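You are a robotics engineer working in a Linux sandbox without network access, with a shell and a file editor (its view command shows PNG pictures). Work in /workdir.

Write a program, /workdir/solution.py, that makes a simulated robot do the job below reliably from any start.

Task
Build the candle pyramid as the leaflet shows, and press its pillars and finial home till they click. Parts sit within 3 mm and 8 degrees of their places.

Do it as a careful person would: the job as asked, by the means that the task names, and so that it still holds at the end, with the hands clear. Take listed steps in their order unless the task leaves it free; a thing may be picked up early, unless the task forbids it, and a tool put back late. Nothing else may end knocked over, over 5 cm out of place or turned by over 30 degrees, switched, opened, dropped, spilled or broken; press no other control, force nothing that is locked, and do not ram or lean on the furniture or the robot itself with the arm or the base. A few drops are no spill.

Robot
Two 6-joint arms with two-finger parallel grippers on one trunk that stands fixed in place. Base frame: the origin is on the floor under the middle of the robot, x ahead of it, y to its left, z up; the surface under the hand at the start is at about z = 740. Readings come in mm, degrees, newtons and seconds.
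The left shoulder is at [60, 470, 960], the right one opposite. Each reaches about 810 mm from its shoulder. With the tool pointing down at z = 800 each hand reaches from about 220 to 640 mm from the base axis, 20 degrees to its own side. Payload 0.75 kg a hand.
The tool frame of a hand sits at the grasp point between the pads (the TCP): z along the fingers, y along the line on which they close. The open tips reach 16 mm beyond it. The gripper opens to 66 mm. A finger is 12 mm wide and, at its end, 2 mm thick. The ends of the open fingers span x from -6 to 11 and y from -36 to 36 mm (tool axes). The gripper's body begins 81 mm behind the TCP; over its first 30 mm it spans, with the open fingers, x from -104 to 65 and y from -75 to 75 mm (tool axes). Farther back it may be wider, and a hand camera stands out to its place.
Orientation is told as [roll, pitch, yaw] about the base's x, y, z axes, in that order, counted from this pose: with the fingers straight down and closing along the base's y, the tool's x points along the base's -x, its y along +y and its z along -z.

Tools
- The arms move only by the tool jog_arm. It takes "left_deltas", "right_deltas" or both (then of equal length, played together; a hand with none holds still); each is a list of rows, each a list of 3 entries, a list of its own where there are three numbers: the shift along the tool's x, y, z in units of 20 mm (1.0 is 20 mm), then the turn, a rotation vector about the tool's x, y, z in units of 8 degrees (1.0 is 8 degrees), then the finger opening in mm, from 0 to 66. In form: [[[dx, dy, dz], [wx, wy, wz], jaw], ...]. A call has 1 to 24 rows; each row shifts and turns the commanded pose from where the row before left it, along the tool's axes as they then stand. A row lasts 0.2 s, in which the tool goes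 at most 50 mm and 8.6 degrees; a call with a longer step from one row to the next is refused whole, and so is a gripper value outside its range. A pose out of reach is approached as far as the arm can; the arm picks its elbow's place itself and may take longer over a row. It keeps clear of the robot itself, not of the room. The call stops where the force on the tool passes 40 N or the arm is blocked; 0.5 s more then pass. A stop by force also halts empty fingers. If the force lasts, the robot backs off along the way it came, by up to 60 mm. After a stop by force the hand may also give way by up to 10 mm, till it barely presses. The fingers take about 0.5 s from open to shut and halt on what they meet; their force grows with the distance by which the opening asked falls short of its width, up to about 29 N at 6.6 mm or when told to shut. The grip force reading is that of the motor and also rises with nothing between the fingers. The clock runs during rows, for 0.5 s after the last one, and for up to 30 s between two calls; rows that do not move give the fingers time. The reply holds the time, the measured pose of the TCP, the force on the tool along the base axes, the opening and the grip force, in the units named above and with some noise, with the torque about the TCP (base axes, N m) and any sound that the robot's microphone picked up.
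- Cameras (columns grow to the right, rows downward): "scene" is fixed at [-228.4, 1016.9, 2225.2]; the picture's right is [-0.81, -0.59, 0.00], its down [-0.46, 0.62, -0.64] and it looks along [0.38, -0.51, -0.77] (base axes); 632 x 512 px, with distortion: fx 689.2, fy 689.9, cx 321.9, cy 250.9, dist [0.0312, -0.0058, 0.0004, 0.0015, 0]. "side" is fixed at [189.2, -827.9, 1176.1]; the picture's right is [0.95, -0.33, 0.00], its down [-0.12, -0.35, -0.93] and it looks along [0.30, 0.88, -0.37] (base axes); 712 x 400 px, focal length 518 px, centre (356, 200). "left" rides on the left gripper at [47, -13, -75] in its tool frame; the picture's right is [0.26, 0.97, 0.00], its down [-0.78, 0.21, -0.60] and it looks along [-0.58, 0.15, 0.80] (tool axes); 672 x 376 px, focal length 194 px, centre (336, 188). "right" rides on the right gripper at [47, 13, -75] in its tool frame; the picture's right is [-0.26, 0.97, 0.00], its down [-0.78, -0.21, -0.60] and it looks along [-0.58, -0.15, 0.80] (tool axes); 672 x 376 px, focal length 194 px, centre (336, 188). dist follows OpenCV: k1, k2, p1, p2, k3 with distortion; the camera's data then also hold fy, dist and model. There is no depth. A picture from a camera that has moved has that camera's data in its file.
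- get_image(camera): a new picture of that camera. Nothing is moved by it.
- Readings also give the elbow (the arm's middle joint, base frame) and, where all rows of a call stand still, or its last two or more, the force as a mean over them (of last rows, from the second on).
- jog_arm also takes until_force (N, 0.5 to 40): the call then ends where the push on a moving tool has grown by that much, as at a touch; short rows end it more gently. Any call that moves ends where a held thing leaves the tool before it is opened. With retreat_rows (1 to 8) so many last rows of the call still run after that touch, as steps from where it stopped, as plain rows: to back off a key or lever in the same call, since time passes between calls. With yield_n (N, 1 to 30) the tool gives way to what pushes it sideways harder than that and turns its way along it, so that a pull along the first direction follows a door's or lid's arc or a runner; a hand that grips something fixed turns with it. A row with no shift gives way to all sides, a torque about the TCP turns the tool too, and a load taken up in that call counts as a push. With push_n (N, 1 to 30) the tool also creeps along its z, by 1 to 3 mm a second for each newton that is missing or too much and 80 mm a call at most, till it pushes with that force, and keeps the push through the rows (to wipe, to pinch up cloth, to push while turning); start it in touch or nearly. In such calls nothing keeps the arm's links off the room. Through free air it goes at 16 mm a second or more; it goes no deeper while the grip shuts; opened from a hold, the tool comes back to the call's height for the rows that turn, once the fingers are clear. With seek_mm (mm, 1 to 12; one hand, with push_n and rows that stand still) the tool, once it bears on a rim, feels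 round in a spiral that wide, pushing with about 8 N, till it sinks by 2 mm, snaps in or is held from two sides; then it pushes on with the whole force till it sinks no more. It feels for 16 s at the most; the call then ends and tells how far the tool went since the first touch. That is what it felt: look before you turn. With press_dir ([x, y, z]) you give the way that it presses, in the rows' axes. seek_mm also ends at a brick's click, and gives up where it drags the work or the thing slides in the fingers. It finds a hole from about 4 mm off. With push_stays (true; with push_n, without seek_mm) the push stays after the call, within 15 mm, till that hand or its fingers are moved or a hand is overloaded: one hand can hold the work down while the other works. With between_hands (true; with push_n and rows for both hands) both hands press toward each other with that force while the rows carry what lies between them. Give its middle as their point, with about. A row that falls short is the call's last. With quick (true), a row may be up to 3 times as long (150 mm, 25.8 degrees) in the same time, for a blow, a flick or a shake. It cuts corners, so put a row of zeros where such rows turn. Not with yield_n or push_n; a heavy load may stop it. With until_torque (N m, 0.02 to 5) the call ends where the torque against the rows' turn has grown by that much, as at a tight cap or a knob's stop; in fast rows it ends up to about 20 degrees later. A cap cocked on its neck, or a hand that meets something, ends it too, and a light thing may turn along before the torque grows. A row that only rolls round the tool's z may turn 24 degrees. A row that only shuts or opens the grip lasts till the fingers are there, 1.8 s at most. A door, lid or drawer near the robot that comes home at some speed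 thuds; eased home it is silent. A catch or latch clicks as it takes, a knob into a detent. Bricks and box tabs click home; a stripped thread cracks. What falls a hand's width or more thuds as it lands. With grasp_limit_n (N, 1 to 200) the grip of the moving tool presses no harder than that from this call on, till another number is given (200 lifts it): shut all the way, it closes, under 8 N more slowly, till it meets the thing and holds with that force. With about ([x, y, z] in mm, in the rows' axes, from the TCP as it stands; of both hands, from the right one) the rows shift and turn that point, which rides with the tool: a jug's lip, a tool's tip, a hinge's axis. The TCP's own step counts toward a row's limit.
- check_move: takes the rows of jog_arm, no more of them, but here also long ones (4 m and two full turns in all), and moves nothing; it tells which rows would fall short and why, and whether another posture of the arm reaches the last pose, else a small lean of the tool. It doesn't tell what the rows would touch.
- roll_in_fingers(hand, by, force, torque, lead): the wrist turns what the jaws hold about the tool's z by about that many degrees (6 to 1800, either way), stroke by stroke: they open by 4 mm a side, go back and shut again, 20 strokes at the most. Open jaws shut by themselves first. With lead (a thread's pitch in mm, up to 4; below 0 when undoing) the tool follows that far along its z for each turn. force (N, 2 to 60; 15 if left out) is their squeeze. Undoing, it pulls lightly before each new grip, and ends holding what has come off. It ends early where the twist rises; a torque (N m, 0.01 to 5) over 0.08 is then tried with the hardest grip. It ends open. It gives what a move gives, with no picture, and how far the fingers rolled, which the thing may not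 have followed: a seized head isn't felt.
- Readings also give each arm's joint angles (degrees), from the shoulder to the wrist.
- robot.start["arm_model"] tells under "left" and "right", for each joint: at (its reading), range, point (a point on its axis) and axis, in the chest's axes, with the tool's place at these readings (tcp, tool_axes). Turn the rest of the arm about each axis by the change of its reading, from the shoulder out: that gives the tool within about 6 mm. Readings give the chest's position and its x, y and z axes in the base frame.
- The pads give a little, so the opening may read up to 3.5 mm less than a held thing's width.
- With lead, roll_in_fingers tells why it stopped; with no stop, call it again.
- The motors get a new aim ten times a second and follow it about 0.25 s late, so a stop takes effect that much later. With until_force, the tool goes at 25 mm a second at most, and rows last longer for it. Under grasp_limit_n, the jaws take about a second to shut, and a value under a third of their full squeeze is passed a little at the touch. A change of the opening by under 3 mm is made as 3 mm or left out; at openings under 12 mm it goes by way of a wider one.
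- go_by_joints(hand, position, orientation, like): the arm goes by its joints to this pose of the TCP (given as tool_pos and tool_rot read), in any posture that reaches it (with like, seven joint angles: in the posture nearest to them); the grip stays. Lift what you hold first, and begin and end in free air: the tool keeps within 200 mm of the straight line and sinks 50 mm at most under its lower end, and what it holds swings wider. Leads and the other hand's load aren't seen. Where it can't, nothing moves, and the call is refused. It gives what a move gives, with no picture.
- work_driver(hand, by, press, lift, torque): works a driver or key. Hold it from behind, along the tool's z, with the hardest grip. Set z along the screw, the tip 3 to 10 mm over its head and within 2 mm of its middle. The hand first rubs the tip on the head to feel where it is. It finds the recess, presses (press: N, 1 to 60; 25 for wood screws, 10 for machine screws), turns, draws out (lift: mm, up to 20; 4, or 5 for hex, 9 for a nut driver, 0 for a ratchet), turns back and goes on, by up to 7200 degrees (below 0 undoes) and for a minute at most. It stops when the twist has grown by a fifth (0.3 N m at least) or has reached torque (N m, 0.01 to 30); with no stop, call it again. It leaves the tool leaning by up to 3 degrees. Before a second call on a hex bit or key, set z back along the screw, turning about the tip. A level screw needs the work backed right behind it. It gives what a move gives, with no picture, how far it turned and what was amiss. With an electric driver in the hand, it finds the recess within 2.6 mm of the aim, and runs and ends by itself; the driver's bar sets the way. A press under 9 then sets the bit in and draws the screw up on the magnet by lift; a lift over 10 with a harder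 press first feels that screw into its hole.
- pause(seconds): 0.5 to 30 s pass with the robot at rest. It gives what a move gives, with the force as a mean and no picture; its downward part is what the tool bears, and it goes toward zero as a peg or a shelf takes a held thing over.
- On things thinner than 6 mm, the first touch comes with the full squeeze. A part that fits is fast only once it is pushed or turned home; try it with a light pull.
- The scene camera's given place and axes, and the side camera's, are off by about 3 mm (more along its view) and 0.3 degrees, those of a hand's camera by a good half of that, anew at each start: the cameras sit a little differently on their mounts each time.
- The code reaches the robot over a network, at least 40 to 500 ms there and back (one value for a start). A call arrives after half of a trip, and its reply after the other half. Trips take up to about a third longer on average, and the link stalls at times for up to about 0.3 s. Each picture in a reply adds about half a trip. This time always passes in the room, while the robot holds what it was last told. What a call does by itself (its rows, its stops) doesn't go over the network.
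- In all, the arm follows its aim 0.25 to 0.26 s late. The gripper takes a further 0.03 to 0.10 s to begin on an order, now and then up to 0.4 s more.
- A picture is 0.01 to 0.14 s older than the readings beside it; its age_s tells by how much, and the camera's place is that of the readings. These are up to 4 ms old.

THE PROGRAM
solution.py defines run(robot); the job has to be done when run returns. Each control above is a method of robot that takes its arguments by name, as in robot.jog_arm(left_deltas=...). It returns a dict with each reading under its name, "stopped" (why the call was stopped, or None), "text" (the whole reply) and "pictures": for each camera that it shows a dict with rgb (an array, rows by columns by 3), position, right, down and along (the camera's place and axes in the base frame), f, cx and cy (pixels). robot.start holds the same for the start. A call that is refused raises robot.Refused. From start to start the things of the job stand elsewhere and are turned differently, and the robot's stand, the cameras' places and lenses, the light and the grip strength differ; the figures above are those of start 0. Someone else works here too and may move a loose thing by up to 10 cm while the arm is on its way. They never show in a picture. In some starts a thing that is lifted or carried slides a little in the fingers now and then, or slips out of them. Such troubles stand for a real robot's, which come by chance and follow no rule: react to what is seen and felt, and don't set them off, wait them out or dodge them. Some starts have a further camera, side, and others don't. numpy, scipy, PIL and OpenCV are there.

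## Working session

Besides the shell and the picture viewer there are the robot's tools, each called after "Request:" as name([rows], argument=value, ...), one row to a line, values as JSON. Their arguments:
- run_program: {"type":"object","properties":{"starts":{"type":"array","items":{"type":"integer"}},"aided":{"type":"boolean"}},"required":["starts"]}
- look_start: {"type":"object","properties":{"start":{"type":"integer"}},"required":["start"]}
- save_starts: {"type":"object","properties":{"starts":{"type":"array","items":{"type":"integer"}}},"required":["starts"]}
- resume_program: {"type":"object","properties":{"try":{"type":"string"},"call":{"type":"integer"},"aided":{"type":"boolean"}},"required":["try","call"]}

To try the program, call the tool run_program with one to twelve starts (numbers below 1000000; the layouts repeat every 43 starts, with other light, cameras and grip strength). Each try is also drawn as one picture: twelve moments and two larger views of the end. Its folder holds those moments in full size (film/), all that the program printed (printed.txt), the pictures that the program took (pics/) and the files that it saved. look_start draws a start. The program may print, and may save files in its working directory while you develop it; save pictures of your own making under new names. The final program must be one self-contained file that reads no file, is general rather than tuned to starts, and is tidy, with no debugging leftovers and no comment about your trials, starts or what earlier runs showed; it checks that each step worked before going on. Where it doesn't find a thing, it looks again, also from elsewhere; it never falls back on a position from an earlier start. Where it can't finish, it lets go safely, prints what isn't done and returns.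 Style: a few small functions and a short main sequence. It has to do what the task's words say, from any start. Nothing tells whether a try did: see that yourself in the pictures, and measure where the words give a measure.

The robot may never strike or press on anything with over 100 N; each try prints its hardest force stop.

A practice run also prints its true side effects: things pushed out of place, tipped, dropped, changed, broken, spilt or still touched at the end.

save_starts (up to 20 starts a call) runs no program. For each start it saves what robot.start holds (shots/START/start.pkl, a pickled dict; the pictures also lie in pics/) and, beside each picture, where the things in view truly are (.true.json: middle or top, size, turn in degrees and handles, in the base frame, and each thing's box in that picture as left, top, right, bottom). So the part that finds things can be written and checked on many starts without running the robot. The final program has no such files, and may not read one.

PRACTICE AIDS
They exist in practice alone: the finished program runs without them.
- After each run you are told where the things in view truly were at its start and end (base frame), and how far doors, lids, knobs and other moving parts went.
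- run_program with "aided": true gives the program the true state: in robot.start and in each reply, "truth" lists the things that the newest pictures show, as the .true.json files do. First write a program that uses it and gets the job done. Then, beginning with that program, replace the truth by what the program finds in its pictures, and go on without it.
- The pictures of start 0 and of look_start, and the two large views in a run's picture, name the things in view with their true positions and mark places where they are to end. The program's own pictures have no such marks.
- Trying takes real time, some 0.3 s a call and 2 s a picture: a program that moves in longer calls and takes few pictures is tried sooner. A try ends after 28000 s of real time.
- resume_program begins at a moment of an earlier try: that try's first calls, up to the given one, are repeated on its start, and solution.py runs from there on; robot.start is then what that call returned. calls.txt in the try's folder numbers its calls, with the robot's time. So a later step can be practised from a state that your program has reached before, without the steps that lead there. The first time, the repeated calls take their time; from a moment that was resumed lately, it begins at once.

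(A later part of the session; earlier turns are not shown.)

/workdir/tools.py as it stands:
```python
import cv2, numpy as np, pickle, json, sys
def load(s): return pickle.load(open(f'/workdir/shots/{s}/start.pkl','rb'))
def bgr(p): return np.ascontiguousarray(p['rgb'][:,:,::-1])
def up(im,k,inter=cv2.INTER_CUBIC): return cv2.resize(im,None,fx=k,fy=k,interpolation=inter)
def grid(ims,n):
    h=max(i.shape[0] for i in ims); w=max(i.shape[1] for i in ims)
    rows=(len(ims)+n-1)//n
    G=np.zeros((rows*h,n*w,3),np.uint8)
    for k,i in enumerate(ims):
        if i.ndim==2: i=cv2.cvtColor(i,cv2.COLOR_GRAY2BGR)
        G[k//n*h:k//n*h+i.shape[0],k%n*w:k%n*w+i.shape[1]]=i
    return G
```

```bash
cd /workdir; python3 -c "
from tools import *
for g in range(4):
    ims=[]
    for s in range(g*6+1,g*6+7):
        d=load(s); im=bgr(d['pictures']['scene']).copy(); cv2.putText(im,str(s),(5,25),0,1,(0,0,255),2); ims.append(im)
    cv2.imwrite(f'v/g{g}.png',grid(ims,3))
for s in range(40):
    d=load(s)
    T=json.load(open(f'shots/{s}/pics/000_scene.true.json'))['things']
    print(s,list(d['pictures']),d['pictures']['scene']['rgb'].shape,d['pictures']['scene']['position'],d['pictures']['scene']['f'],d['pictures']['left']['f'],d['pictures']['left']['rgb'].shape,T[0]['centre'],T[0]['yaw'],T[0]['foot_top_z'],len(T))
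"
```

```text
0 ['scene', 'right', 'left', 'side'] (512, 632, 3) [-228.4 1016.9 2225.2] 689.2 194.2 (376, 672, 3) [573.0, 42.0, 755.0] -97.0 [740.0, 771.0] 16
1 ['scene', 'right', 'left', 'side'] (512, 632, 3) [ 174.9 -632.1 1639.6] 522.0 194.2 (376, 672, 3) [573.0, -31.0, 755.0] -4.0 [740.0, 771.0] 16
2 ['scene', 'right', 'left', 'side'] (512, 632, 3) [-554.7  854.2 2222.9] 689.2 194.2 (376, 672, 3) [543.0, 75.0, 755.0] -23.0 [740.0, 771.0] 16
3 ['scene', 'right', 'left', 'side'] (512, 632, 3) [ 929.8  131.2 1670.7] 502.8 194.2 (376, 672, 3) [490.0, 29.0, 755.0] 85.0 [740.0, 771.0] 16
4 ['scene', 'right', 'left', 'side'] (512, 632, 3) [-310.6  783.3 1812.8] 689.2 194.2 (376, 672, 3) [486.0, 120.0, 755.0] -105.0 [740.0, 771.0] 16
5 ['scene', 'right', 'left', 'side'] (512, 632, 3) [  65.3 -744.3 1871.2] 689.2 194.2 (376, 672, 3) [551.0, 45.0, 755.0] -87.0 [740.0, 771.0] 16
6 ['scene', 'right', 'left', 'side'] (512, 632, 3) [ -28.8 -929.5 2287.3] 689.2 194.2 (376, 672, 3) [551.0, -55.0, 755.0] -91.0 [740.0, 771.0] 16
7 ['scene', 'right', 'left', 'side'] (512, 632, 3) [ 848.5  524.6 1598.2] 535.5 194.2 (376, 672, 3) [482.0, 101.0, 755.0] 28.0 [740.0, 771.0] 16
8 ['scene', 'right', 'left', 'side'] (512, 632, 3) [ 163.9  524.8 1697.2] 435.5 194.2 (376, 672, 3) [489.0, -25.0, 755.0] -166.0 [740.0, 771.0] 16
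9 ['scene', 'right', 'left', 'side'] (512, 632, 3) [ 851.3  643.8 1608.3] 473.5 194.2 (376, 672, 3) [553.0, 52.0, 755.0] 51.0 [740.0, 771.0] 16
10 ['scene', 'right', 'left', 'side'] (512, 632, 3) [ 174.5 -708.8 1426.1] 542.7 194.2 (376, 672, 3) [555.0, 65.0, 755.0] -84.0 [740.0, 771.0] 16
11 ['scene', 'right', 'left', 'side'] (512, 632, 3) [-140.7 -869.5 2347.2] 689.2 194.2 (376, 672, 3) [534.0, 48.0, 755.0] -103.0 [740.0, 771.0] 16
12 ['scene', 'right', 'left', 'side'] (512, 632, 3) [  78.4 -703.8 2004.3] 638.8 194.2 (376, 672, 3) [495.0, 41.0, 755.0] -95.0 [740.0, 771.0] 16
13 ['scene', 'right', 'left', 'side'] (512, 632, 3) [1079.1  390.3 1617.5] 474.9 194.2 (376, 672, 3) [575.0, 69.0, 755.0] -92.0 [740.0, 771.0] 16
14 ['scene', 'right', 'left', 'side'] (512, 632, 3) [ 126.9 -636.4 1965.2] 611.9 194.2 (376, 672, 3) [536.0, 42.0, 755.0] -86.0 [740.0, 771.0] 16
15 ['scene', 'right', 'left', 'side'] (512, 632, 3) [-315.  -783.  1719.5] 670.2 194.2 (376, 672, 3) [565.0, 21.0, 755.0] -177.0 [740.0, 771.0] 16
16 ['scene', 'right', 'left', 'side'] (512, 632, 3) [ 200.7 -731.2 1405.4] 541.1 194.2 (376, 672, 3) [542.0, 47.0, 755.0] -1.0 [740.0, 771.0] 16
17 ['scene', 'right', 'left', 'side'] (512, 632, 3) [ -34.8 -675.4 1944.9] 689.2 194.2 (376, 672, 3) [566.0, -17.0, 755.0] -3.0 [740.0, 771.0] 16
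18 ['scene', 'right', 'left', 'side'] (512, 632, 3) [1110.6  301.7 1524.1] 547.6 194.2 (376, 672, 3) [551.0, -45.0, 755.0] -81.0 [740.0, 771.0] 16
19 ['scene', 'right', 'left', 'side'] (512, 632, 3) [  69.8 -805.5 1458.3] 607.0 194.2 (376, 672, 3) [572.0, -80.0, 755.0] 178.0 [740.0, 771.0] 16
20 ['scene', 'right', 'left', 'side'] (512, 632, 3) [ 179.9 -720.9 1387.4] 560.3 194.2 (376, 672, 3) [535.0, 42.0, 755.0] -92.0 [740.0, 771.0] 16
21 ['scene', 'right', 'left', 'side'] (512, 632, 3) [ 797.5  493.2 1606.9] 475.6 194.2 (376, 672, 3) [461.0, 51.0, 755.0] -94.0 [740.0, 771.0] 16
22 ['scene', 'right', 'left', 'side'] (512, 632, 3) [-122.9 -921.9 2265.6] 689.2 194.2 (376, 672, 3) [597.0, -18.0, 755.0] 6.0 [740.0, 771.0] 16
23 ['scene', 'right', 'left', 'side'] (512, 632, 3) [ 464.1  738.8 1605.9] 471.6 194.2 (376, 672, 3) [525.0, 121.0, 755.0] -80.0 [740.0, 771.0] 16
24 ['scene', 'right', 'left', 'side'] (512, 632, 3) [-140.8 -851.9 2301.8] 689.2 194.2 (376, 672, 3) [527.0, 21.0, 755.0] -95.0 [740.0, 771.0] 16
25 ['scene', 'right', 'left', 'side'] (512, 632, 3) [ 959.1  550.9 1517.6] 503.7 194.2 (376, 672, 3) [557.0, 40.0, 755.0] 100.0 [740.0, 771.0] 16
26 ['scene', 'right', 'left', 'side'] (512, 632, 3) [ 126.1  539.2 1726.3] 496.3 194.2 (376, 672, 3) [512.0, 8.0, 755.0] -94.0 [740.0, 771.0] 16
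27 ['scene', 'right', 'left', 'side'] (512, 632, 3) [  58.2  835.7 1831.6] 689.2 194.2 (376, 672, 3) [540.0, -31.0, 755.0] -2.0 [740.0, 771.0] 16
28 ['scene', 'right', 'left', 'side'] (512, 632, 3) [ -425.5 -1056.   2232.5] 689.2 194.2 (376, 672, 3) [565.0, 56.0, 755.0] -104.0 [740.0, 771.0] 16
29 ['scene', 'right', 'left', 'side'] (512, 632, 3) [ 290.6 -486.2 1631.2] 458.9 194.2 (376, 672, 3) [549.0, 117.0, 755.0] -87.0 [740.0, 771.0] 16
30 ['scene', 'right', 'left', 'side'] (512, 632, 3) [ 117.5  758.1 1964.8] 677.7 194.2 (376, 672, 3) [572.0, 56.0, 755.0] -173.0 [740.0, 771.0] 16
31 ['scene', 'right', 'left', 'side'] (512, 632, 3) [-129.3 -505.1 1935.8] 683.7 194.2 (376, 672, 3) [534.0, 82.0, 755.0] 177.0 [740.0, 771.0] 16
32 ['scene', 'right', 'left', 'side'] (512, 632, 3) [ -90.1 1008.5 2179.1] 689.2 194.2 (376, 672, 3) [568.0, -25.0, 755.0] -95.0 [740.0, 771.0] 16
33 ['scene', 'right', 'left', 'side'] (512, 632, 3) [ -49.9 1429.8 1724.3] 689.2 194.2 (376, 672, 3) [575.0, 10.0, 755.0] -94.0 [740.0, 771.0] 16
34 ['scene', 'right', 'left', 'side'] (512, 632, 3) [  83.5 -715.1 1758.9] 569.2 194.2 (376, 672, 3) [554.0, -51.0, 755.0] -167.0 [740.0, 771.0] 16
35 ['scene', 'right', 'left', 'side'] (512, 632, 3) [ 889.7 -451.  1492.3] 555.2 194.2 (376, 672, 3) [504.0, 100.0, 755.0] -172.0 [740.0, 771.0] 16
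36 ['scene', 'right', 'left', 'side'] (512, 632, 3) [  89.   700.2 1959.9] 677.0 194.2 (376, 672, 3) [511.0, 23.0, 755.0] -97.0 [740.0, 771.0] 16
37 ['scene', 'right', 'left', 'side'] (512, 632, 3) [ 945.3  588.4 1508.7] 507.9 194.2 (376, 672, 3) [573.0, 4.0, 755.0] -96.0 [740.0, 771.0] 16
38 ['scene', 'right', 'left', 'side'] (512, 632, 3) [   9.3 -865.6 1397.7] 506.7 194.2 (376, 672, 3) [555.0, -49.0, 755.0] -110.0 [740.0, 771.0] 16
39 ['scene', 'right', 'left', 'side'] (512, 632, 3) [  64.5 -513.2 1649.4] 509.9 194.2 (376, 672, 3) [517.0, 1.0, 755.0] -83.0 [740.0, 771.0] 16
```

View /workdir/v/g0.png

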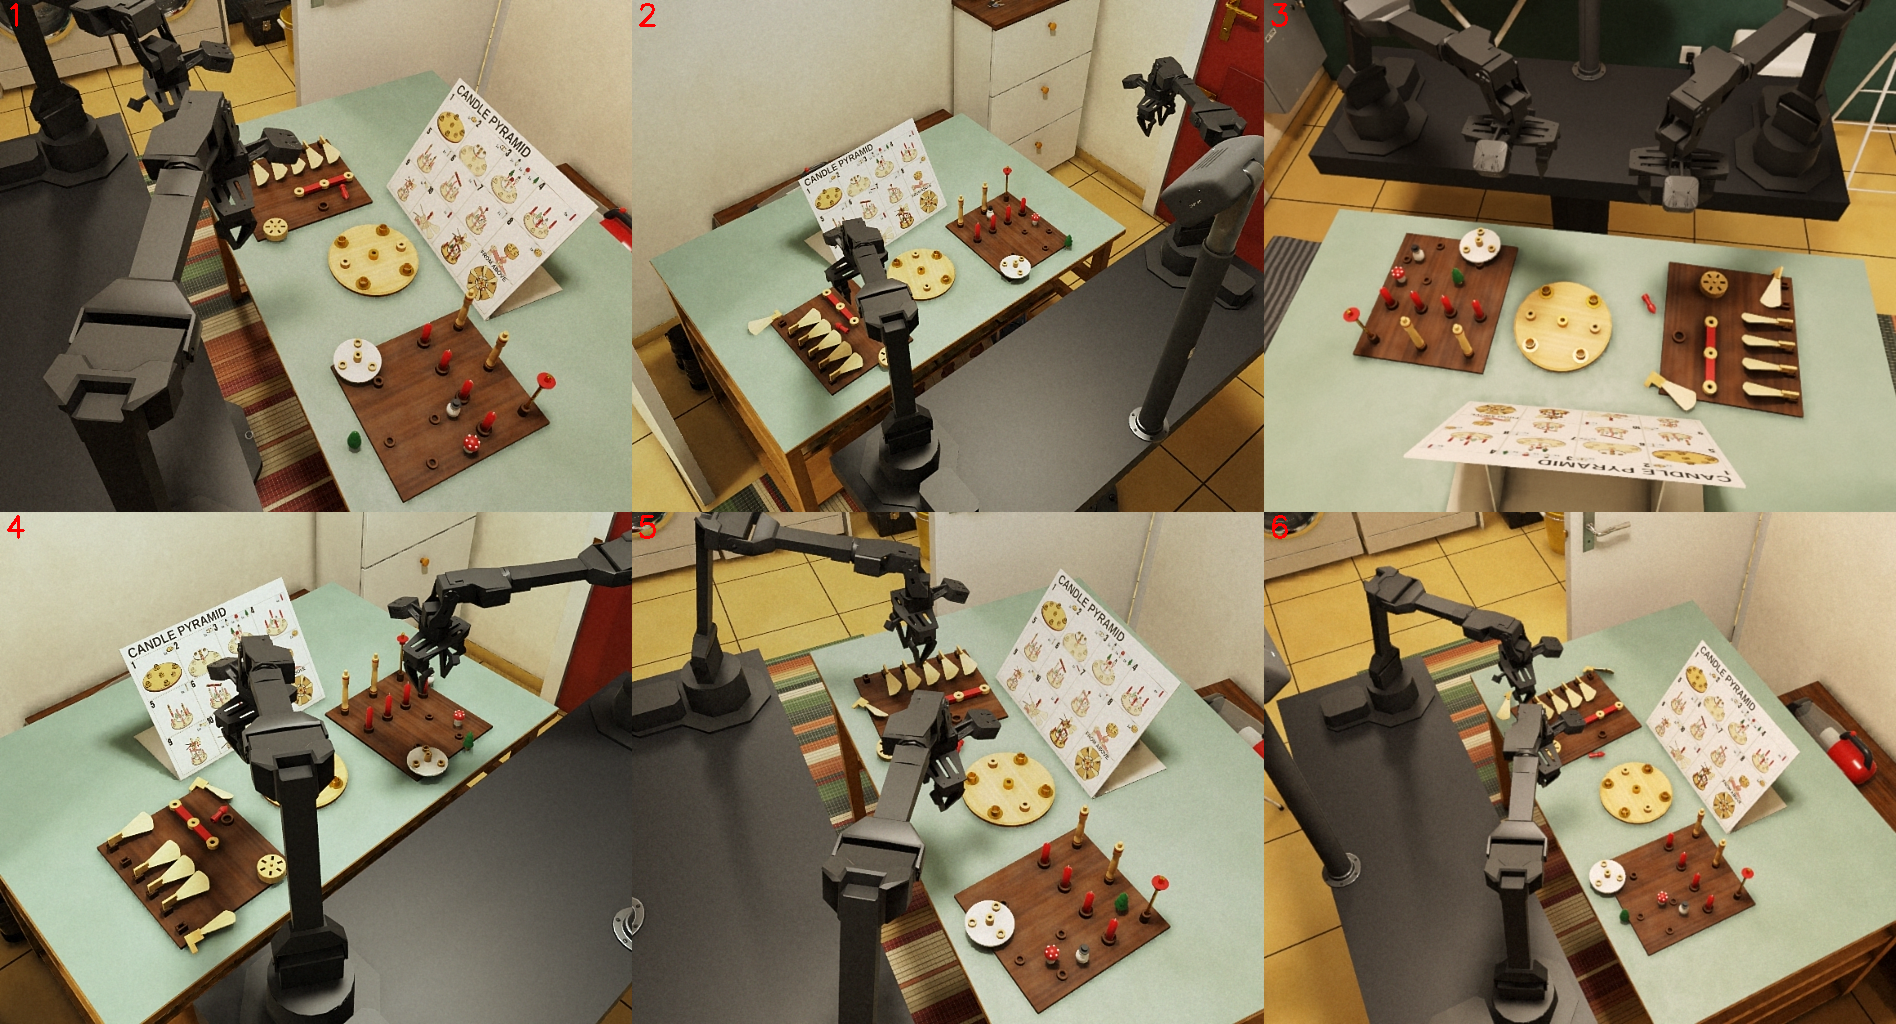

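View /workdir/v/g1.png

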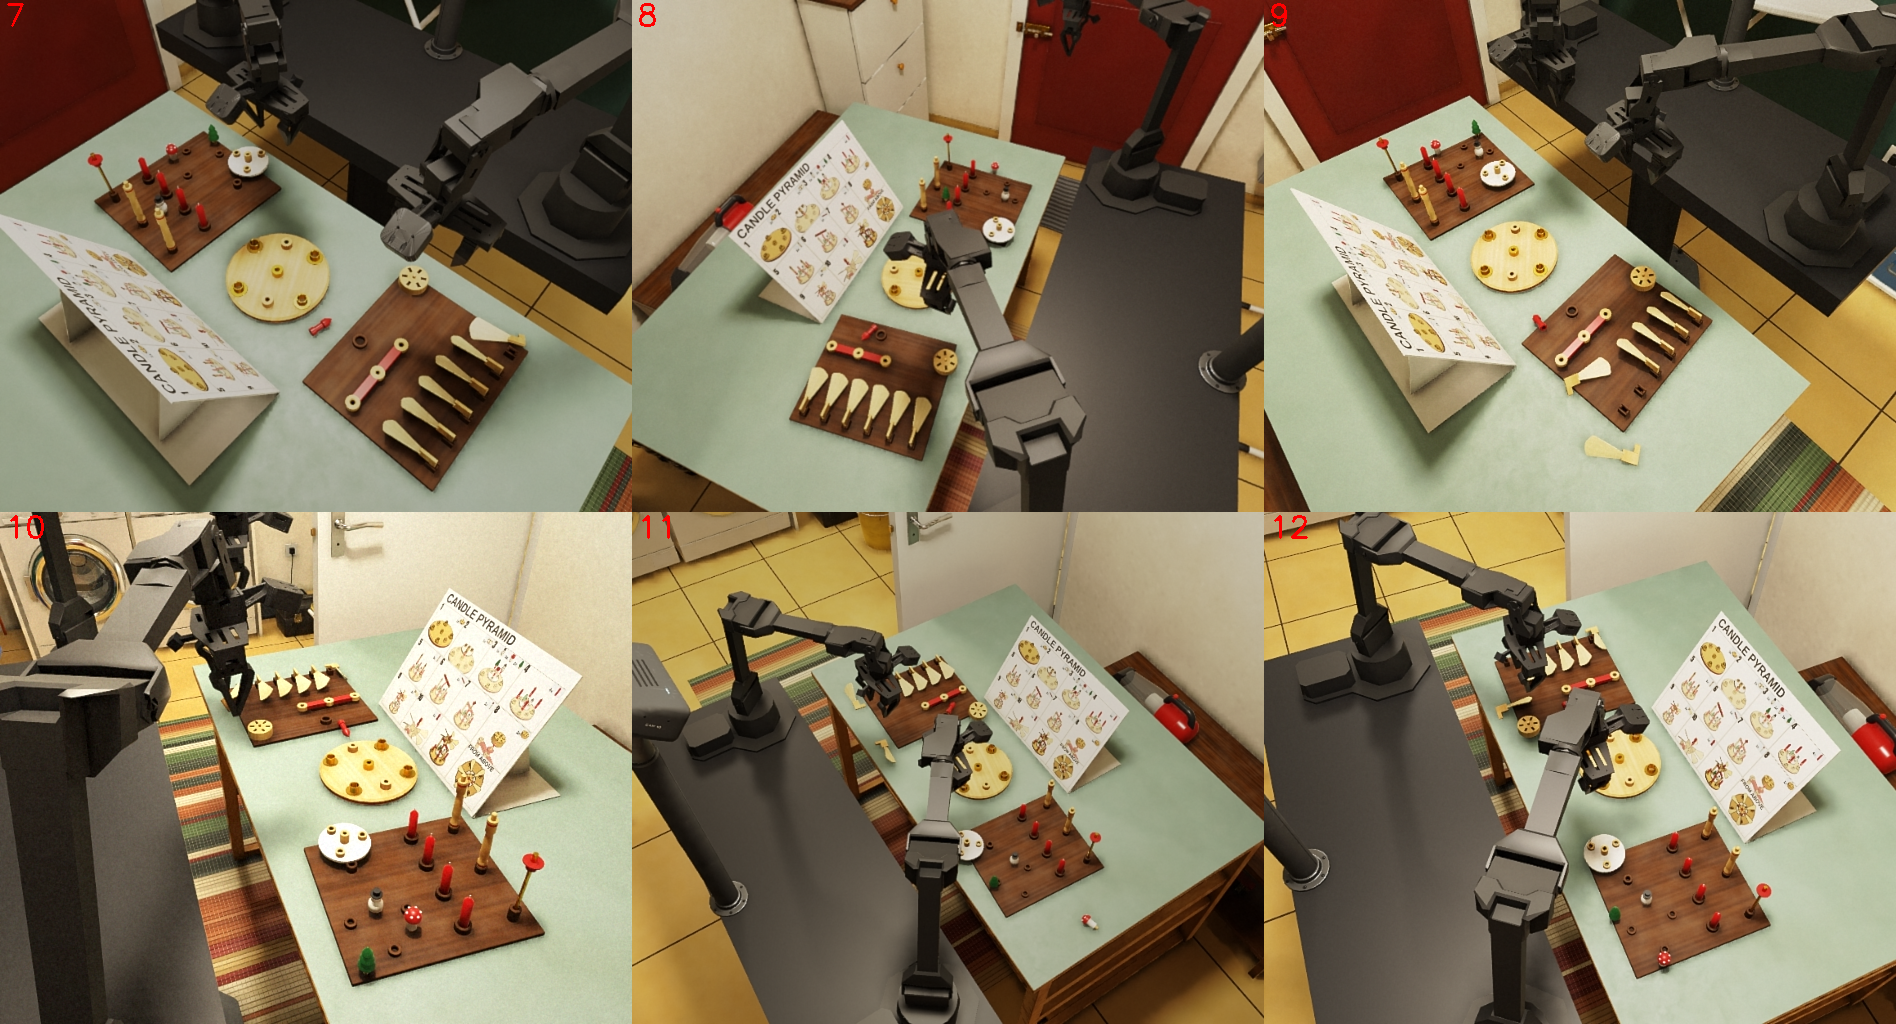

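```bash
cd /workdir; python3 -c "
from tools import *
for s in range(46):
    d=load(s)
    T=json.load(open(f'shots/{s}/pics/000_scene.true.json'))['things']
    print(s,' '.join('%s:%d,%d,%d/%d/%d'%(t['name'].split()[-1][:4],*t['centre'],t['yaw'],t['tilt']) for t in T if t['name'] not in('pyramid candle','vane')), 'nv',sum(t['name']=='vane' for t in T), [t['tilt'] for t in T if t['name'] in('pyramid candle','vane')])
" | cut -c1-330
```

```text
0 base:573,42,755/-97/0 turn:372,-150,769/-159/0 fir:365,-357,776/69/0 toad:455,-331,770/171/0 snow:429,-274,774/49/0 spin:621,-319,817/-86/2 yoke:571,318,761/-2/0 hub:385,286,762/-110/0 nv 4 [0, 0, 0, 0, 2, 2, 2, 2]
1 base:573,-31,755/-4/0 turn:424,-242,769/117/0 fir:353,-369,768/-66/0 toad:520,-458,770/27/0 snow:530,-395,774/-170/0 spin:646,-444,817/-89/2 yoke:570,215,761/0/0 hub:409,130,762/97/0 nv 4 [0, 0, 0, 0, 75, 2, 2, 2]
2 base:543,75,755/-23/0 turn:380,-142,769/-23/0 fir:356,-335,768/35/0 toad:483,-321,770/107/0 snow:592,-232,774/-176/0 spin:627,-330,817/-90/2 yoke:575,328,761/2/0 hub:357,321,760/-29/14 nv 4 [0, 0, 0, 0, 2, 2, 2, 2]
3 base:490,29,755/85/0 turn:332,-176,769/-116/0 fir:419,-202,776/175/0 toad:430,-322,770/31/0 snow:373,-301,774/-26/0 spin:570,-331,817/-92/2 yoke:523,319,761/-2/0 hub:366,329,762/-145/0 nv 4 [0, 0, 0, 0, 21, 44, 2, 2]
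4 base:486,120,755/-105/0 turn:325,-98,769/134/0 fir:305,-213,768/100/0 toad:366,-250,770/-161/0 snow:518,-325,766/130/0 spin:577,-280,817/-90/2 yoke:522,375,761/0/0 hub:334,328,762/75/0 nv 4 [0, 0, 0, 0, 59, 2, 2, 2]
5 base:551,45,755/-87/0 turn:372,-228,769/-143/0 fir:604,-292,776/-88/0 toad:439,-328,770/-135/0 snow:488,-348,774/-118/0 spin:635,-327,817/-82/2 yoke:568,331,761/-2/0 hub:360,244,761/132/16 nv 4 [0, 0, 0, 0, 75, 2, 2, 2]
6 base:551,-55,755/-91/0 turn:363,-253,769/-106/0 fir:354,-361,768/-62/0 toad:452,-365,770/133/0 snow:487,-408,774/-177/0 spin:627,-430,817/-90/2 yoke:581,222,761/6/0 hub:402,170,762/85/0 nv 4 [0, 0, 0, 0, 43, 2, 2, 2]
7 base:482,101,755/28/0 turn:317,-141,769/95/0 fir:315,-254,776/91/0 toad:410,-282,770/-123/0 snow:525,-181,774/-118/0 spin:568,-284,817/-92/2 yoke:520,365,761/0/0 hub:329,304,762/-60/0 nv 4 [0, 0, 0, 0, 58, 2, 2, 2]
8 base:489,-25,755/-166/0 turn:344,-238,769/2/0 fir:532,-302,776/-4/0 toad:439,-473,762/-62/0 snow:370,-369,774/-71/0 spin:577,-430,817/-90/2 yoke:520,229,761/7/0 hub:329,170,762/-63/0 nv 4 [0, 0, 0, 0, 2, 2, 2, 2]
9 base:553,52,755/51/0 turn:440,-175,769/-92/0 fir:391,-352,776/-147/0 toad:511,-357,770/-1/0 snow:432,-276,774/78/0 spin:637,-336,817/-92/2 yoke:571,315,761/8/0 hub:383,292,762/-152/0 nv 4 [0, 0, 0, 0, 2, 2, 2, 2]
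10 base:555,65,755/-84/0 turn:428,-119,769/170/0 fir:371,-338,776/89/0 toad:460,-299,770/-16/0 snow:424,-253,774/131/0 spin:614,-332,817/-94/2 yoke:568,322,761/0/0 hub:386,268,762/-80/0 nv 4 [0, 0, 0, 0, 38, 2, 2, 2]
11 base:534,48,755/-103/0 turn:369,-148,769/-98/0 fir:368,-275,776/20/0 toad:513,-481,750/56/78 snow:449,-249,774/13/0 spin:614,-344,817/-94/2 yoke:591,322,761/-2/0 hub:650,223,761/83/16 nv 4 [0, 0, 0, 0, 90, 90, 2, 2]
12 base:495,41,755/-95/0 turn:361,-169,769/-171/0 fir:324,-300,776/33/0 toad:371,-420,770/-123/0 snow:397,-295,774/13/0 spin:580,-401,817/-92/2 yoke:527,285,761/-3/0 hub:333,217,762/-72/0 nv 4 [0, 0, 0, 0, 75, 2, 2, 2]
13 base:575,69,755/-92/0 turn:382,-217,769/14/0 fir:647,-209,776/128/0 toad:471,-359,770/-122/0 snow:482,-297,774/-14/0 spin:633,-341,817/-94/2 yoke:576,330,761/-6/0 hub:409,283,762/-24/0 nv 4 [0, 0, 0, 0, 2, 2, 2, 2]
14 base:536,42,755/-86/0 turn:390,-134,769/-16/0 fir:364,-362,776/67/0 toad:465,-323,770/133/0 snow:480,-372,766/117/0 spin:610,-328,817/-90/2 yoke:585,328,761/-5/0 hub:427,349,762/-128/0 nv 4 [0, 0, 0, 0, 2, 2, 2, 2]
15 base:565,21,755/-177/0 turn:395,-246,769/-19/0 fir:397,-471,768/96/0 toad:494,-442,770/127/0 snow:451,-354,774/43/0 spin:627,-430,817/-90/2 yoke:588,236,761/-1/0 hub:422,224,762/-32/0 nv 4 [0, 0, 0, 0, 90, 2, 2, 2]
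16 base:542,47,755/-1/0 turn:366,-157,769/62/0 fir:377,-352,776/21/0 toad:435,-290,770/-174/0 snow:486,-359,774/-152/0 spin:622,-321,817/-86/2 yoke:583,321,761/-2/0 hub:382,329,762/117/0 nv 4 [0, 0, 0, 0, 2, 2, 2, 2]
17 base:566,-17,755/-3/0 turn:412,-310,769/-81/0 fir:393,-414,776/-81/0 toad:455,-385,770/123/0 snow:498,-433,774/13/0 spin:636,-432,817/-81/2 yoke:574,235,761/6/0 hub:400,140,762/70/0 nv 4 [0, 0, 0, 0, 2, 2, 2, 2]
18 base:551,-45,755/-81/0 turn:395,-259,769/-49/0 fir:367,-409,776/-123/0 toad:429,-405,770/-61/0 snow:413,-531,751/0/96 spin:626,-431,817/-89/2 yoke:576,214,761/2/0 hub:374,172,762/-175/0 nv 4 [0, 0, 0, 0, 90, 2, 2, 2]
19 base:572,-80,755/178/0 turn:376,-279,769/176/0 fir:372,-376,776/-5/0 toad:516,-526,762/-108/0 snow:461,-409,774/11/0 spin:627,-480,817/-90/2 yoke:579,190,761/7/0 hub:418,111,762/-60/0 nv 4 [0, 0, 0, 0, 2, 2, 75, 2]
20 base:535,42,755/-92/0 turn:437,-178,769/135/0 fir:377,-311,776/17/0 toad:451,-361,770/49/0 snow:416,-270,774/-2/0 spin:604,-340,817/-95/2 yoke:582,285,761/-3/0 hub:366,295,760/-160/15 nv 4 [0, 0, 0, 0, 2, 2, 2, 2]
21 base:461,51,755/-94/0 turn:332,-132,769/-34/0 fir:523,-298,776/-1/0 toad:376,-353,770/-108/0 snow:326,-274,774/-90/0 spin:503,-347,817/-91/2 yoke:476,332,761/2/0 hub:257,324,760/114/13 nv 4 [0, 0, 0, 0, 2, 2, 2, 2]
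22 base:597,-18,755/6/0 turn:412,-220,769/95/0 fir:397,-480,750/-178/98 toad:489,-412,770/74/0 snow:469,-346,774/38/0 spin:661,-388,817/-92/2 yoke:620,265,761/0/0 hub:421,236,762/125/0 nv 4 [0, 0, 0, 0, 2, 2, 2, 48]
23 base:525,121,755/-80/0 turn:327,-196,769/126/0 fir:617,-71,768/-148/0 toad:416,-410,750/150/78 snow:418,-197,774/7/0 spin:565,-289,817/-92/2 yoke:518,361,761/1/0 hub:331,272,762/95/0 nv 4 [0, 0, 0, 0, 2, 2, 2, 2]
24 base:527,21,755/-95/0 turn:364,-192,769/-135/0 fir:549,-234,776/180/0 toad:408,-429,762/-8/0 snow:399,-309,774/32/0 spin:577,-380,817/-90/2 yoke:523,273,761/0/0 hub:329,222,762/85/0 nv 4 [0, 0, 0, 0, 2, 2, 2, 2]
25 base:557,40,755/100/0 turn:406,-159,769/60/0 fir:370,-373,768/-162/0 toad:443,-272,770/-96/0 snow:420,-345,774/-167/0 spin:627,-330,817/-90/2 yoke:578,322,761/0/0 hub:433,220,760/119/14 nv 4 [0, 0, 0, 0, 2, 2, 2, 2]
26 base:512,8,755/-94/0 turn:326,-160,769/123/0 fir:431,-253,776/-76/0 toad:381,-410,770/113/0 snow:359,-363,774/67/0 spin:574,-382,817/-91/2 yoke:533,231,761/-5/0 hub:331,237,762/105/0 nv 4 [0, 0, 0, 0, 18, 2, 2, 2]
27 base:540,-31,755/-2/0 turn:358,-282,761/-58/0 fir:382,-391,776/-74/0 toad:597,-465,770/-8/0 snow:511,-355,774/168/0 spin:644,-434,817/-89/2 yoke:583,214,761/-5/0 hub:406,183,762/-122/0 nv 4 [0, 0, 0, 0, 2, 2, 2, 2]
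28 base:565,56,755/-104/0 turn:354,-162,761/-156/0 fir:622,-97,768/-8/0 toad:595,-264,770/87/0 snow:515,-273,774/79/0 spin:634,-346,817/-89/2 yoke:570,315,761/0/0 hub:387,303,762/-42/0 nv 4 [0, 0, 0, 0, 2, 2, 2, 2]
29 base:549,117,755/-87/0 turn:356,-166,761/48/0 fir:391,-302,776/16/0 toad:598,-221,770/-7/0 snow:476,-273,774/-110/0 spin:645,-282,817/-89/2 yoke:571,359,761/-3/0 hub:374,364,762/-71/0 nv 4 [0, 0, 0, 0, 51, 2, 2, 2]
30 base:572,56,755/-173/0 turn:384,-129,769/17/0 fir:355,-233,768/98/0 toad:519,-284,770/176/0 snow:462,-285,774/3/0 spin:646,-325,817/-88/2 yoke:575,330,761/2/0 hub:374,257,762/31/0 nv 4 [0, 0, 0, 0, 2, 2, 2, 2]
31 base:534,82,755/177/0 turn:420,-119,769/148/0 fir:353,-324,768/139/0 toad:477,-333,770/-60/0 snow:521,-245,774/14/0 spin:640,-329,817/-91/2 yoke:578,336,761/10/0 hub:389,282,762/-94/0 nv 4 [0, 0, 0, 0, 2, 2, 2, 2]
32 base:568,-25,755/-95/0 turn:392,-255,769/-159/0 fir:357,-365,768/142/0 toad:491,-450,770/-104/0 snow:589,-438,774/29/0 spin:633,-427,817/-91/2 yoke:572,224,761/8/0 hub:378,133,762/-106/0 nv 4 [0, 0, 0, 0, 31, 2, 2, 2]
33 base:575,10,755/-94/0 turn:397,-210,769/113/0 fir:388,-413,776/-110/0 toad:474,-387,770/-172/0 snow:424,-337,774/84/0 spin:619,-381,817/-84/2 yoke:570,243,761/-1/0 hub:378,234,762/-166/0 nv 4 [0, 0, 0, 0, 2, 2, 2, 2]
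34 base:554,-51,755/-167/0 turn:393,-283,769/1/0 fir:380,-452,776/-152/0 toad:571,-555,750/-20/78 snow:583,-390,774/116/0 spin:627,-430,817/-90/2 yoke:570,215,761/0/0 hub:425,225,762/101/0 nv 4 [0, 0, 0, 0, 2, 2, 2, 2]
35 base:504,100,755/-172/0 turn:336,-120,769/144/0 fir:327,-282,776/111/0 toad:440,-288,770/30/0 snow:408,-213,774/136/0 spin:568,-287,817/-88/2 yoke:520,365,761/0/0 hub:372,280,762/10/0 nv 4 [0, 0, 0, 0, 44, 59, 35, 2]
36 base:511,23,755/-97/0 turn:378,-163,769/64/0 fir:442,-262,776/89/0 toad:375,-397,770/-144/0 snow:523,-316,774/1/0 spin:549,-397,817/-101/2 yoke:531,261,761/2/0 hub:317,210,760/119/15 nv 4 [0, 0, 0, 0, 2, 2, 2, 2]
37 base:573,4,755/-96/0 turn:348,-185,760/-119/22 fir:356,-361,768/131/0 toad:455,-428,762/167/0 snow:591,-424,766/-164/0 spin:627,-380,817/-90/2 yoke:570,265,761/0/0 hub:374,202,762/138/0 nv 4 [0, 0, 0, 0, 2, 2, 2, 2]
38 base:555,-49,755/-110/0 turn:404,-251,769/54/0 fir:368,-376,776/47/0 toad:337,-582,751/72/78 snow:451,-346,774/26/0 spin:613,-432,817/-92/2 yoke:569,204,761/-7/0 hub:376,145,762/-55/0 nv 4 [0, 0, 0, 0, 2, 2, 2, 2]
39 base:517,1,755/-83/0 turn:382,-203,769/-33/0 fir:335,-310,776/-101/0 toad:403,-334,770/-70/0 snow:451,-330,774/-90/0 spin:598,-385,817/-90/2 yoke:532,279,761/-2/0 hub:358,197,762/116/0 nv 4 [0, 0, 0, 0, 75, 2, 2, 2]
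40 base:515,-11,755/83/0 turn:317,-159,769/50/0 fir:612,-230,768/-167/0 toad:444,-394,770/76/0 snow:395,-350,774/-113/0 spin:577,-380,817/-90/2 yoke:520,265,761/0/0 hub:600,203,762/113/0 nv 4 [0, 0, 0, 0, 2, 2, 2, 2]
41 base:508,-50,755/-100/0 turn:383,-288,769/-91/0 fir:372,-195,768/-25/0 toad:415,-466,770/-156/0 snow:404,-399,774/-80/0 spin:582,-447,817/-91/2 yoke:525,210,761/2/0 hub:318,206,762/-67/0 nv 4 [0, 0, 0, 0, 2, 2, 2, 2]
42 base:505,10,755/-92/0 turn:315,-181,769/-58/0 fir:344,-298,776/28/0 toad:534,-317,770/165/0 snow:449,-358,774/120/0 spin:577,-380,817/-90/2 yoke:531,279,761/-7/0 hub:363,197,760/111/13 nv 4 [0, 0, 0, 0, 2, 2, 2, 2]
43 base:573,42,755/-97/0 turn:372,-150,769/-159/0 fir:365,-357,776/69/0 toad:455,-331,770/171/0 snow:429,-274,774/49/0 spin:621,-319,817/-86/2 yoke:571,318,761/-2/0 hub:385,286,762/-110/0 nv 4 [0, 0, 0, 0, 2, 2, 2, 2]
44 base:573,-31,755/-4/0 turn:424,-242,769/117/0 fir:353,-369,768/-66/0 toad:520,-458,770/27/0 snow:530,-395,774/-170/0 spin:646,-444,817/-89/2 yoke:570,215,761/0/0 hub:409,130,762/97/0 nv 4 [0, 0, 0, 0, 75, 2, 2, 2]
45 base:543,75,755/-23/0 turn:380,-142,769/-23/0 fir:356,-335,768/35/0 toad:483,-321,770/107/0 snow:592,-232,774/-176/0 spin:627,-330,817/-90/2 yoke:575,328,761/2/0 hub:357,321,760/-29/14 nv 4 [0, 0, 0, 0, 2, 2, 2, 2]
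```

```bash
cd /workdir; cat > solution.py <<'E'
import numpy as np, time, cv2, pickle, os, sys
from scipy.spatial.transform import Rotation as Rot
R0=np.diag([-1.,1,-1])
def Rrpy(r): return Rot.from_euler('xyz',r,degrees=True).as_matrix()@R0
def pose(r,h): return np.array(r[h+'_tool_pos']),Rrpy(r[h+'_tool_rot'])
def rows(p0,R_0,p1,R_1,jaw,step=30,rs=8):
    rv=Rot.from_matrix(R_0.T@R_1).as_rotvec()
    n=int(max(1,np.ceil(np.linalg.norm(p1-p0)/step),np.ceil(np.degrees(np.linalg.norm(rv))/rs)))
    out=[];R=R_0
    for i in range(n):
        out.append([list(R.T@(p1-p0)/n/20),list(np.degrees(rv)/n/8),jaw])
        R=R@Rot.from_rotvec(rv/n).as_matrix()
    return out
def run(robot):
    print(os.getcwd(),os.listdir('.'),os.cpu_count(),sys.version)
    print([a for a in dir(robot) if not a.startswith('_')])
    r=robot.start
    print(r.keys())
    if 'truth' in r: print(r['truth'])
    for i in range(3):
        t=time.time(); r=robot.jog_arm(right_deltas=[[[0,0,0],[0,0,0],66]]); print(time.time()-t,r['t'],r['right_tool_pos'],r['right_tool_rot'],list(r['pictures']))
    print(r['text']); print(r.keys())
    p,R=pose(robot.start,'right')
    for tgt,rpy in [([450,-100,950],[0,0,0]),([560,-60,950],[0,0,0]),([620,-20,920],[0,-10,0]),([620,60,920],[0,-10,0]),([450,-100,950],[0,0,0])]:
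        p1=np.array(tgt,float);R1=Rrpy(rpy)
        t=time.time();r=robot.jog_arm(right_deltas=rows(p,R,p1,R1,66)); p,R=p1,R1
        print(time.time()-t,r['t'],tgt,rpy,r['right_tool_pos'],r['right_tool_rot'],r['right_contact_force'],r['stopped'],list(r['pictures']))
        t=time.time();r=robot.get_image(camera='right')
        print(time.time()-t,r['t'],r.get('right_tool_pos'),r.get('right_tool_rot'),list(r['pictures']))
    print(r['text']); print(r.keys())
E
```

```text
(no output)
```

Request:
run_program(starts=[0], aided=true)

```text
start 0: the program crashed; ended at 5 s after 5 calls; force stops 0; side effects: none; picture: runs/004_start0/film.png
truly, at the start (base frame, mm): pyramid base middle [573.0, 42.0, 755.0], turned -97.0 degrees; turntable middle [372.0, -150.0, 769.0], turned -159.0 degrees; wooden fir middle [365.0, -357.0, 776.0], turned 69.0 degrees; toadstool middle [455.0, -331.0, 770.0], turned 171.0 degrees; snowman middle [429.0, -274.0, 774.0], turned 49.0 degrees; pyramid candle middle [524.0, -136.0, 782.0], turned -86.0 degrees; pyramid candle middle [529.0, -198.0, 782.0], turned -86.0 degrees; pyramid candle middle [534.0, -260.0, 782.0], turned -86.0 degrees; pyramid candle middle [538.0, -322.0, 782.0], turned -86.0 degrees; brass spindle middle [621.0, -319.0, 817.0], turned -86.0 degrees; yoke middle [571.0, 318.0, 761.0], turned -2.0 degrees; rotor hub middle [385.0, 286.0, 762.0], turned -110.0 degrees; vane middle [396.0, 431.0, 766.0], turned -92.0 degrees; vane middle [444.0, 429.0, 766.0], turned -92.0 degrees; vane middle [492.0, 427.0, 766.0], turned -92.0 degrees; vane middle [540.0, 425.0, 766.0], turned -92.0 degrees
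truly, at the end (base frame, mm): pyramid base middle [573.0, 42.0, 755.0], turned -97.0 degrees; turntable middle [372.0, -150.0, 769.0], turned -159.0 degrees; wooden fir middle [365.0, -357.0, 776.0], turned 69.0 degrees; toadstool middle [455.0, -331.0, 770.0], turned 171.0 degrees; snowman middle [429.0, -274.0, 774.0], turned 49.0 degrees; pyramid candle middle [524.0, -136.0, 782.0], turned -86.0 degrees; pyramid candle middle [529.0, -198.0, 782.0], turned -86.0 degrees; pyramid candle middle [534.0, -260.0, 782.0], turned -86.0 degrees; pyramid candle middle [538.0, -322.0, 782.0], turned -86.0 degrees; brass spindle middle [621.0, -319.0, 817.0], turned -86.0 degrees; yoke middle [571.0, 318.0, 761.0], turned -2.0 degrees; rotor hub middle [385.0, 286.0, 762.0], turned -110.0 degrees; vane middle [396.0, 431.0, 766.0], turned -92.0 degrees; vane middle [444.0, 429.0, 766.0], turned -92.0 degrees; vane middle [492.0, 427.0, 766.0], turned -92.0 degrees; vane middle [540.0, 425.0, 766.0], turned -92.0 degrees
e': [95.0, 32.0, 40.0], 'yaw': -92.0, 'tilt': 2, 'foot_top_z': [745.0, 788.0]}, {'name': 'vane', 'centre': [444.0, 429.0, 766.0], 'size': [95.0, 32.0, 40.0], 'yaw': -92.0, 'tilt': 2, 'foot_top_z': [745.0, 788.0]}, {'name': 'vane', 'centre': [492.0, 427.0, 766.0], 'size': [95.0, 32.0, 40.0], 'yaw': -92.0, 'tilt': 2, 'foot_top_z': [745.0, 788.0]}, {'name': 'vane', 'centre': [540.0, 425.0, 766.0], 'size': [95.0, 32.0, 40.0], 'yaw': -92.0, 'tilt': 2, 'foot_top_z': [745.0, 788.0]}]
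3.1910340785980225 0.8 [335.6, -107.2, 1008.5] [-0.7, 0.6, 0.2] []
2.997551441192627 1.7 [335.6, -107.2, 1008.5] [-0.7, 0.6, 0.2] []
4.292198181152344 2.5 [335.6, -107.2, 1008.4] [-0.7, 0.6, 0.2] []
t: 2.5
left_tool_pos: [363.6, 204.2, 1004.4]
left_tool_rot: [0.6, 0.8, -0.1]
left_contact_force: [0.4, 0.2, -0.7]
left_mean force: [0.03, -0.05, -0.21]
left_moment: [0.0, -0.1, 0.02]
left_width: 66.1
left_grasp_force: 0.0
left_joint angles: [41.2, 9.8, 0.0, 88.1, 0.1, 83.1, 41.0]
left_elbow: [143.0, 397.9, 1244.9]
right_tool_pos: [335.6, -107.2, 1008.4]
right_tool_rot: [-0.7, 0.6, 0.2]
right_contact_force: [-0.5, -0.1, 0.3]
right_mean force: [0.02, 0.03, -0.35]
right_moment: [0.01, -0.06, 0.02]
right_width: 66.1
right_grasp_force: 0.1
right_joint angles: [52.7, 20.1, 0.0, 72.4, 0.1, 88.5, 52.5]
right_elbow: [155.9, -343.1, 1221.1]
right joints allow a turn about the tool's z of: [120.0, -220.0]
chest position: [-0.0, -0.1, 960.0]
chest axes: [[1.0, 0.0, 0.0], [0.0, 1.0, 0.0], [0.0, 0.0, 1.0]]
dict_keys(['stopped', 'text', 't', 'left_tool_pos', 'left_tool_rot', 'left_contact_force', 'left_mean force', 'left_moment', 'left_width', 'left_grasp_force', 'left_joint angles', 'left_elbow', 'right_tool_pos', 'right_tool_rot', 'right_contact_force', 'right_mean force', 'right_moment', 'right_width', 'right_grasp_force', 'right_joint angles', 'right_elbow', "right joints allow a turn about the tool's z of", 'chest position', 'chest axes', 'truth', 'pictures'])
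6.1722893714904785 4.4 [450, -100, 950] [0, 0, 0] [449.0, -98.9, 952.6] [0.1, -0.1, 0.1] [0.5, 0.8, 0.3] None []
Traceback (most recent call last):
  File "solution.py", line 29, in run
    print(time.time()-t,r['t'],r.get('right_tool_pos'),r.get('right_tool_rot'),list(r['pictures']))
                        ~^^^^^
KeyError: 't'
```

```bash
cd /workdir; ls -R runs | head -40; cat runs/004_start0/calls.txt; head -c 900 runs/004_start0/printed.txt; sed -i "s/print(time.time()-t,r\['t'\],r.get/print(time.time()-t,r.keys(),r['text'],r.get/" solution.py
```

```text
runs:
004_start0

runs/004_start0:
calls.txt
film
film.png
pics
printed.txt
solution.py

runs/004_start0/film:
00_0s.png
01_0s.png
02_0s.png
03_0s.png
04_0s.png
05_0s.png
06_5s.png
07_5s.png
08_5s.png
09_5s.png
10_5s.png
11_5s.png

runs/004_start0/pics:
000_left.json
000_left.png
000_right.json
000_right.png
000_scene.json
000_scene.png
000_side.json
000_side.png
005_right.json
005_right.png
1 0.8 s jog_arm
2 1.7 s jog_arm
3 2.5 s jog_arm
4 4.4 s jog_arm
5 4.5 s get_image
/workdir/runs/004_start0 ['.link', 'solution.py', 'printed.txt', 'pics'] 2 3.13.15 (main, Aug  5 2026, 12:25:43) [GCC 15.3.0]
['Refused', 'start']
dict_keys(['stopped', 'text', 't', 'left_tool_pos', 'left_tool_rot', 'left_contact_force', 'left_moment', 'left_width', 'left_grasp_force', 'left_joint angles', 'left_elbow', 'right_tool_pos', 'right_tool_rot', 'right_contact_force', 'right_moment', 'right_width', 'right_grasp_force', 'right_joint angles', 'right_elbow', 'chest position', 'chest axes', 'truth', 'pictures', 'arm_model'])
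[{'name': 'pyramid base', 'centre': [573.0, 42.0, 755.0], 'size': [196.0, 196.0, 31.0], 'yaw': -97.0, 'tilt': 0, 'foot_top_z': [740.0, 771.0]}, {'name': 'turntable', 'centre': [372.0, -150.0, 769.0], 'size': [88.0, 88.0, 42.0], 'yaw': -159.0, 'tilt': 0, 'foot_top_z': [748.0, 790.0]}, {'name': 'wooden fir', 'centre': [365.0, -357.0, 776.0], 'size': [24.0, 24.0, 
```

Request:
run_program(starts=[0])

```text
start 0: the program ran to its end; ended at 11 s after 13 calls; force stops 0; side effects: none; picture: runs/005_start0/film.png
truly, at the start (base frame, mm): pyramid base middle [573.0, 42.0, 755.0], turned -97.0 degrees; turntable middle [372.0, -150.0, 769.0], turned -159.0 degrees; wooden fir middle [365.0, -357.0, 776.0], turned 69.0 degrees; toadstool middle [455.0, -331.0, 770.0], turned 171.0 degrees; snowman middle [429.0, -274.0, 774.0], turned 49.0 degrees; pyramid candle middle [524.0, -136.0, 782.0], turned -86.0 degrees; pyramid candle middle [529.0, -198.0, 782.0], turned -86.0 degrees; pyramid candle middle [534.0, -260.0, 782.0], turned -86.0 degrees; pyramid candle middle [538.0, -322.0, 782.0], turned -86.0 degrees; brass spindle middle [621.0, -319.0, 817.0], turned -86.0 degrees; yoke middle [571.0, 318.0, 761.0], turned -2.0 degrees; rotor hub middle [385.0, 286.0, 762.0], turned -110.0 degrees; vane middle [396.0, 431.0, 766.0], turned -92.0 degrees; vane middle [444.0, 429.0, 766.0], turned -92.0 degrees; vane middle [492.0, 427.0, 766.0], turned -92.0 degrees; vane middle [540.0, 425.0, 766.0], turned -92.0 degrees
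truly, at the end (base frame, mm): pyramid base middle [573.0, 42.0, 755.0], turned -97.0 degrees; turntable middle [372.0, -150.0, 769.0], turned -159.0 degrees; wooden fir middle [365.0, -357.0, 776.0], turned 69.0 degrees; toadstool middle [455.0, -331.0, 770.0], turned 171.0 degrees; snowman middle [429.0, -274.0, 774.0], turned 49.0 degrees; pyramid candle middle [524.0, -136.0, 782.0], turned -86.0 degrees; pyramid candle middle [529.0, -198.0, 782.0], turned -86.0 degrees; pyramid candle middle [534.0, -260.0, 782.0], turned -86.0 degrees; pyramid candle middle [538.0, -322.0, 782.0], turned -86.0 degrees; brass spindle middle [621.0, -319.0, 817.0], turned -86.0 degrees; yoke middle [571.0, 318.0, 761.0], turned -2.0 degrees; rotor hub middle [385.0, 286.0, 762.0], turned -110.0 degrees; vane middle [396.0, 431.0, 766.0], turned -92.0 degrees; vane middle [444.0, 429.0, 766.0], turned -92.0 degrees; vane middle [492.0, 427.0, 766.0], turned -92.0 degrees; vane middle [540.0, 425.0, 766.0], turned -92.0 degrees
012756348 1.7 [335.6, -107.2, 1008.5] [-0.7, 0.6, 0.2] []
2.674816608428955 2.5 [335.6, -107.2, 1008.4] [-0.7, 0.6, 0.2] []
t: 2.5
left_tool_pos: [363.6, 204.2, 1004.4]
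left_tool_rot: [0.6, 0.8, -0.1]
left_contact_force: [0.4, 0.2, -0.7]
left_mean force: [0.03, -0.05, -0.21]
left_moment: [0.0, -0.1, 0.02]
left_width: 66.1
left_grasp_force: 0.0
left_joint angles: [41.2, 9.8, 0.0, 88.1, 0.1, 83.1, 41.0]
left_elbow: [143.0, 397.9, 1244.9]
right_tool_pos: [335.6, -107.2, 1008.4]
right_tool_rot: [-0.7, 0.6, 0.2]
right_contact_force: [-0.5, -0.1, 0.3]
right_mean force: [0.02, 0.03, -0.35]
right_moment: [0.01, -0.06, 0.02]
right_width: 66.1
right_grasp_force: 0.1
right_joint angles: [52.7, 20.1, 0.0, 72.4, 0.1, 88.5, 52.5]
right_elbow: [155.9, -343.1, 1221.1]
right joints allow a turn about the tool's z of: [120.0, -220.0]
chest position: [-0.0, -0.1, 960.0]
chest axes: [[1.0, 0.0, 0.0], [0.0, 1.0, 0.0], [0.0, 0.0, 1.0]]
dict_keys(['stopped', 'text', 't', 'left_tool_pos', 'left_tool_rot', 'left_contact_force', 'left_mean force', 'left_moment', 'left_width', 'left_grasp_force', 'left_joint angles', 'left_elbow', 'right_tool_pos', 'right_tool_rot', 'right_contact_force', 'right_mean force', 'right_moment', 'right_width', 'right_grasp_force', 'right_joint angles', 'right_elbow', "right joints allow a turn about the tool's z of", 'chest position', 'chest axes', 'pictures'])
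4.673029184341431 4.3 [450, -100, 950] [0, 0, 0] [449.0, -99.5, 952.5] [0.1, 0.0, 0.0] [-0.8, -0.4, -0.2] None []
1.5261435508728027 dict_keys(['stopped', 'text', 'taken', 'pictures']) taken None None ['right']
4.280251979827881 5.6 [560, -60, 950] [0, 0, 0] [488.9, -86.5, 955.2] [0.5, -0.4, -0.1] [-1.5, -1.6, 0.5] None []
2.0045735836029053 dict_keys(['stopped', 'text', 'taken', 'pictures']) taken None None ['right']
4.588425159454346 6.7 [620, -20, 920] [0, -10, 0] [490.3, -85.6, 953.0] [0.6, -0.6, -0.1] [-1.5, -2.0, 0.2] None []
1.3757877349853516 dict_keys(['stopped', 'text', 'taken', 'pictures']) taken None None ['right']
4.056219100952148 7.7 [620, 60, 920] [0, -10, 0] [489.9, -85.4, 947.6] [0.1, -0.1, 0.0] [0.1, 0.5, -0.4] None []
1.4024031162261963 dict_keys(['stopped', 'text', 'taken', 'pictures']) taken None None ['right']
8.05526351928711 10.3 [450, -100, 950] [0, 0, 0] [327.2, -240.1, 1000.9] [0.2, 9.6, 0.2] [3.2, 3.0, -0.3] None []
1.7094037532806396 dict_keys(['stopped', 'text', 'taken', 'pictures']) taken None None ['right']
taken
dict_keys(['stopped', 'text', 'taken', 'pictures'])
```

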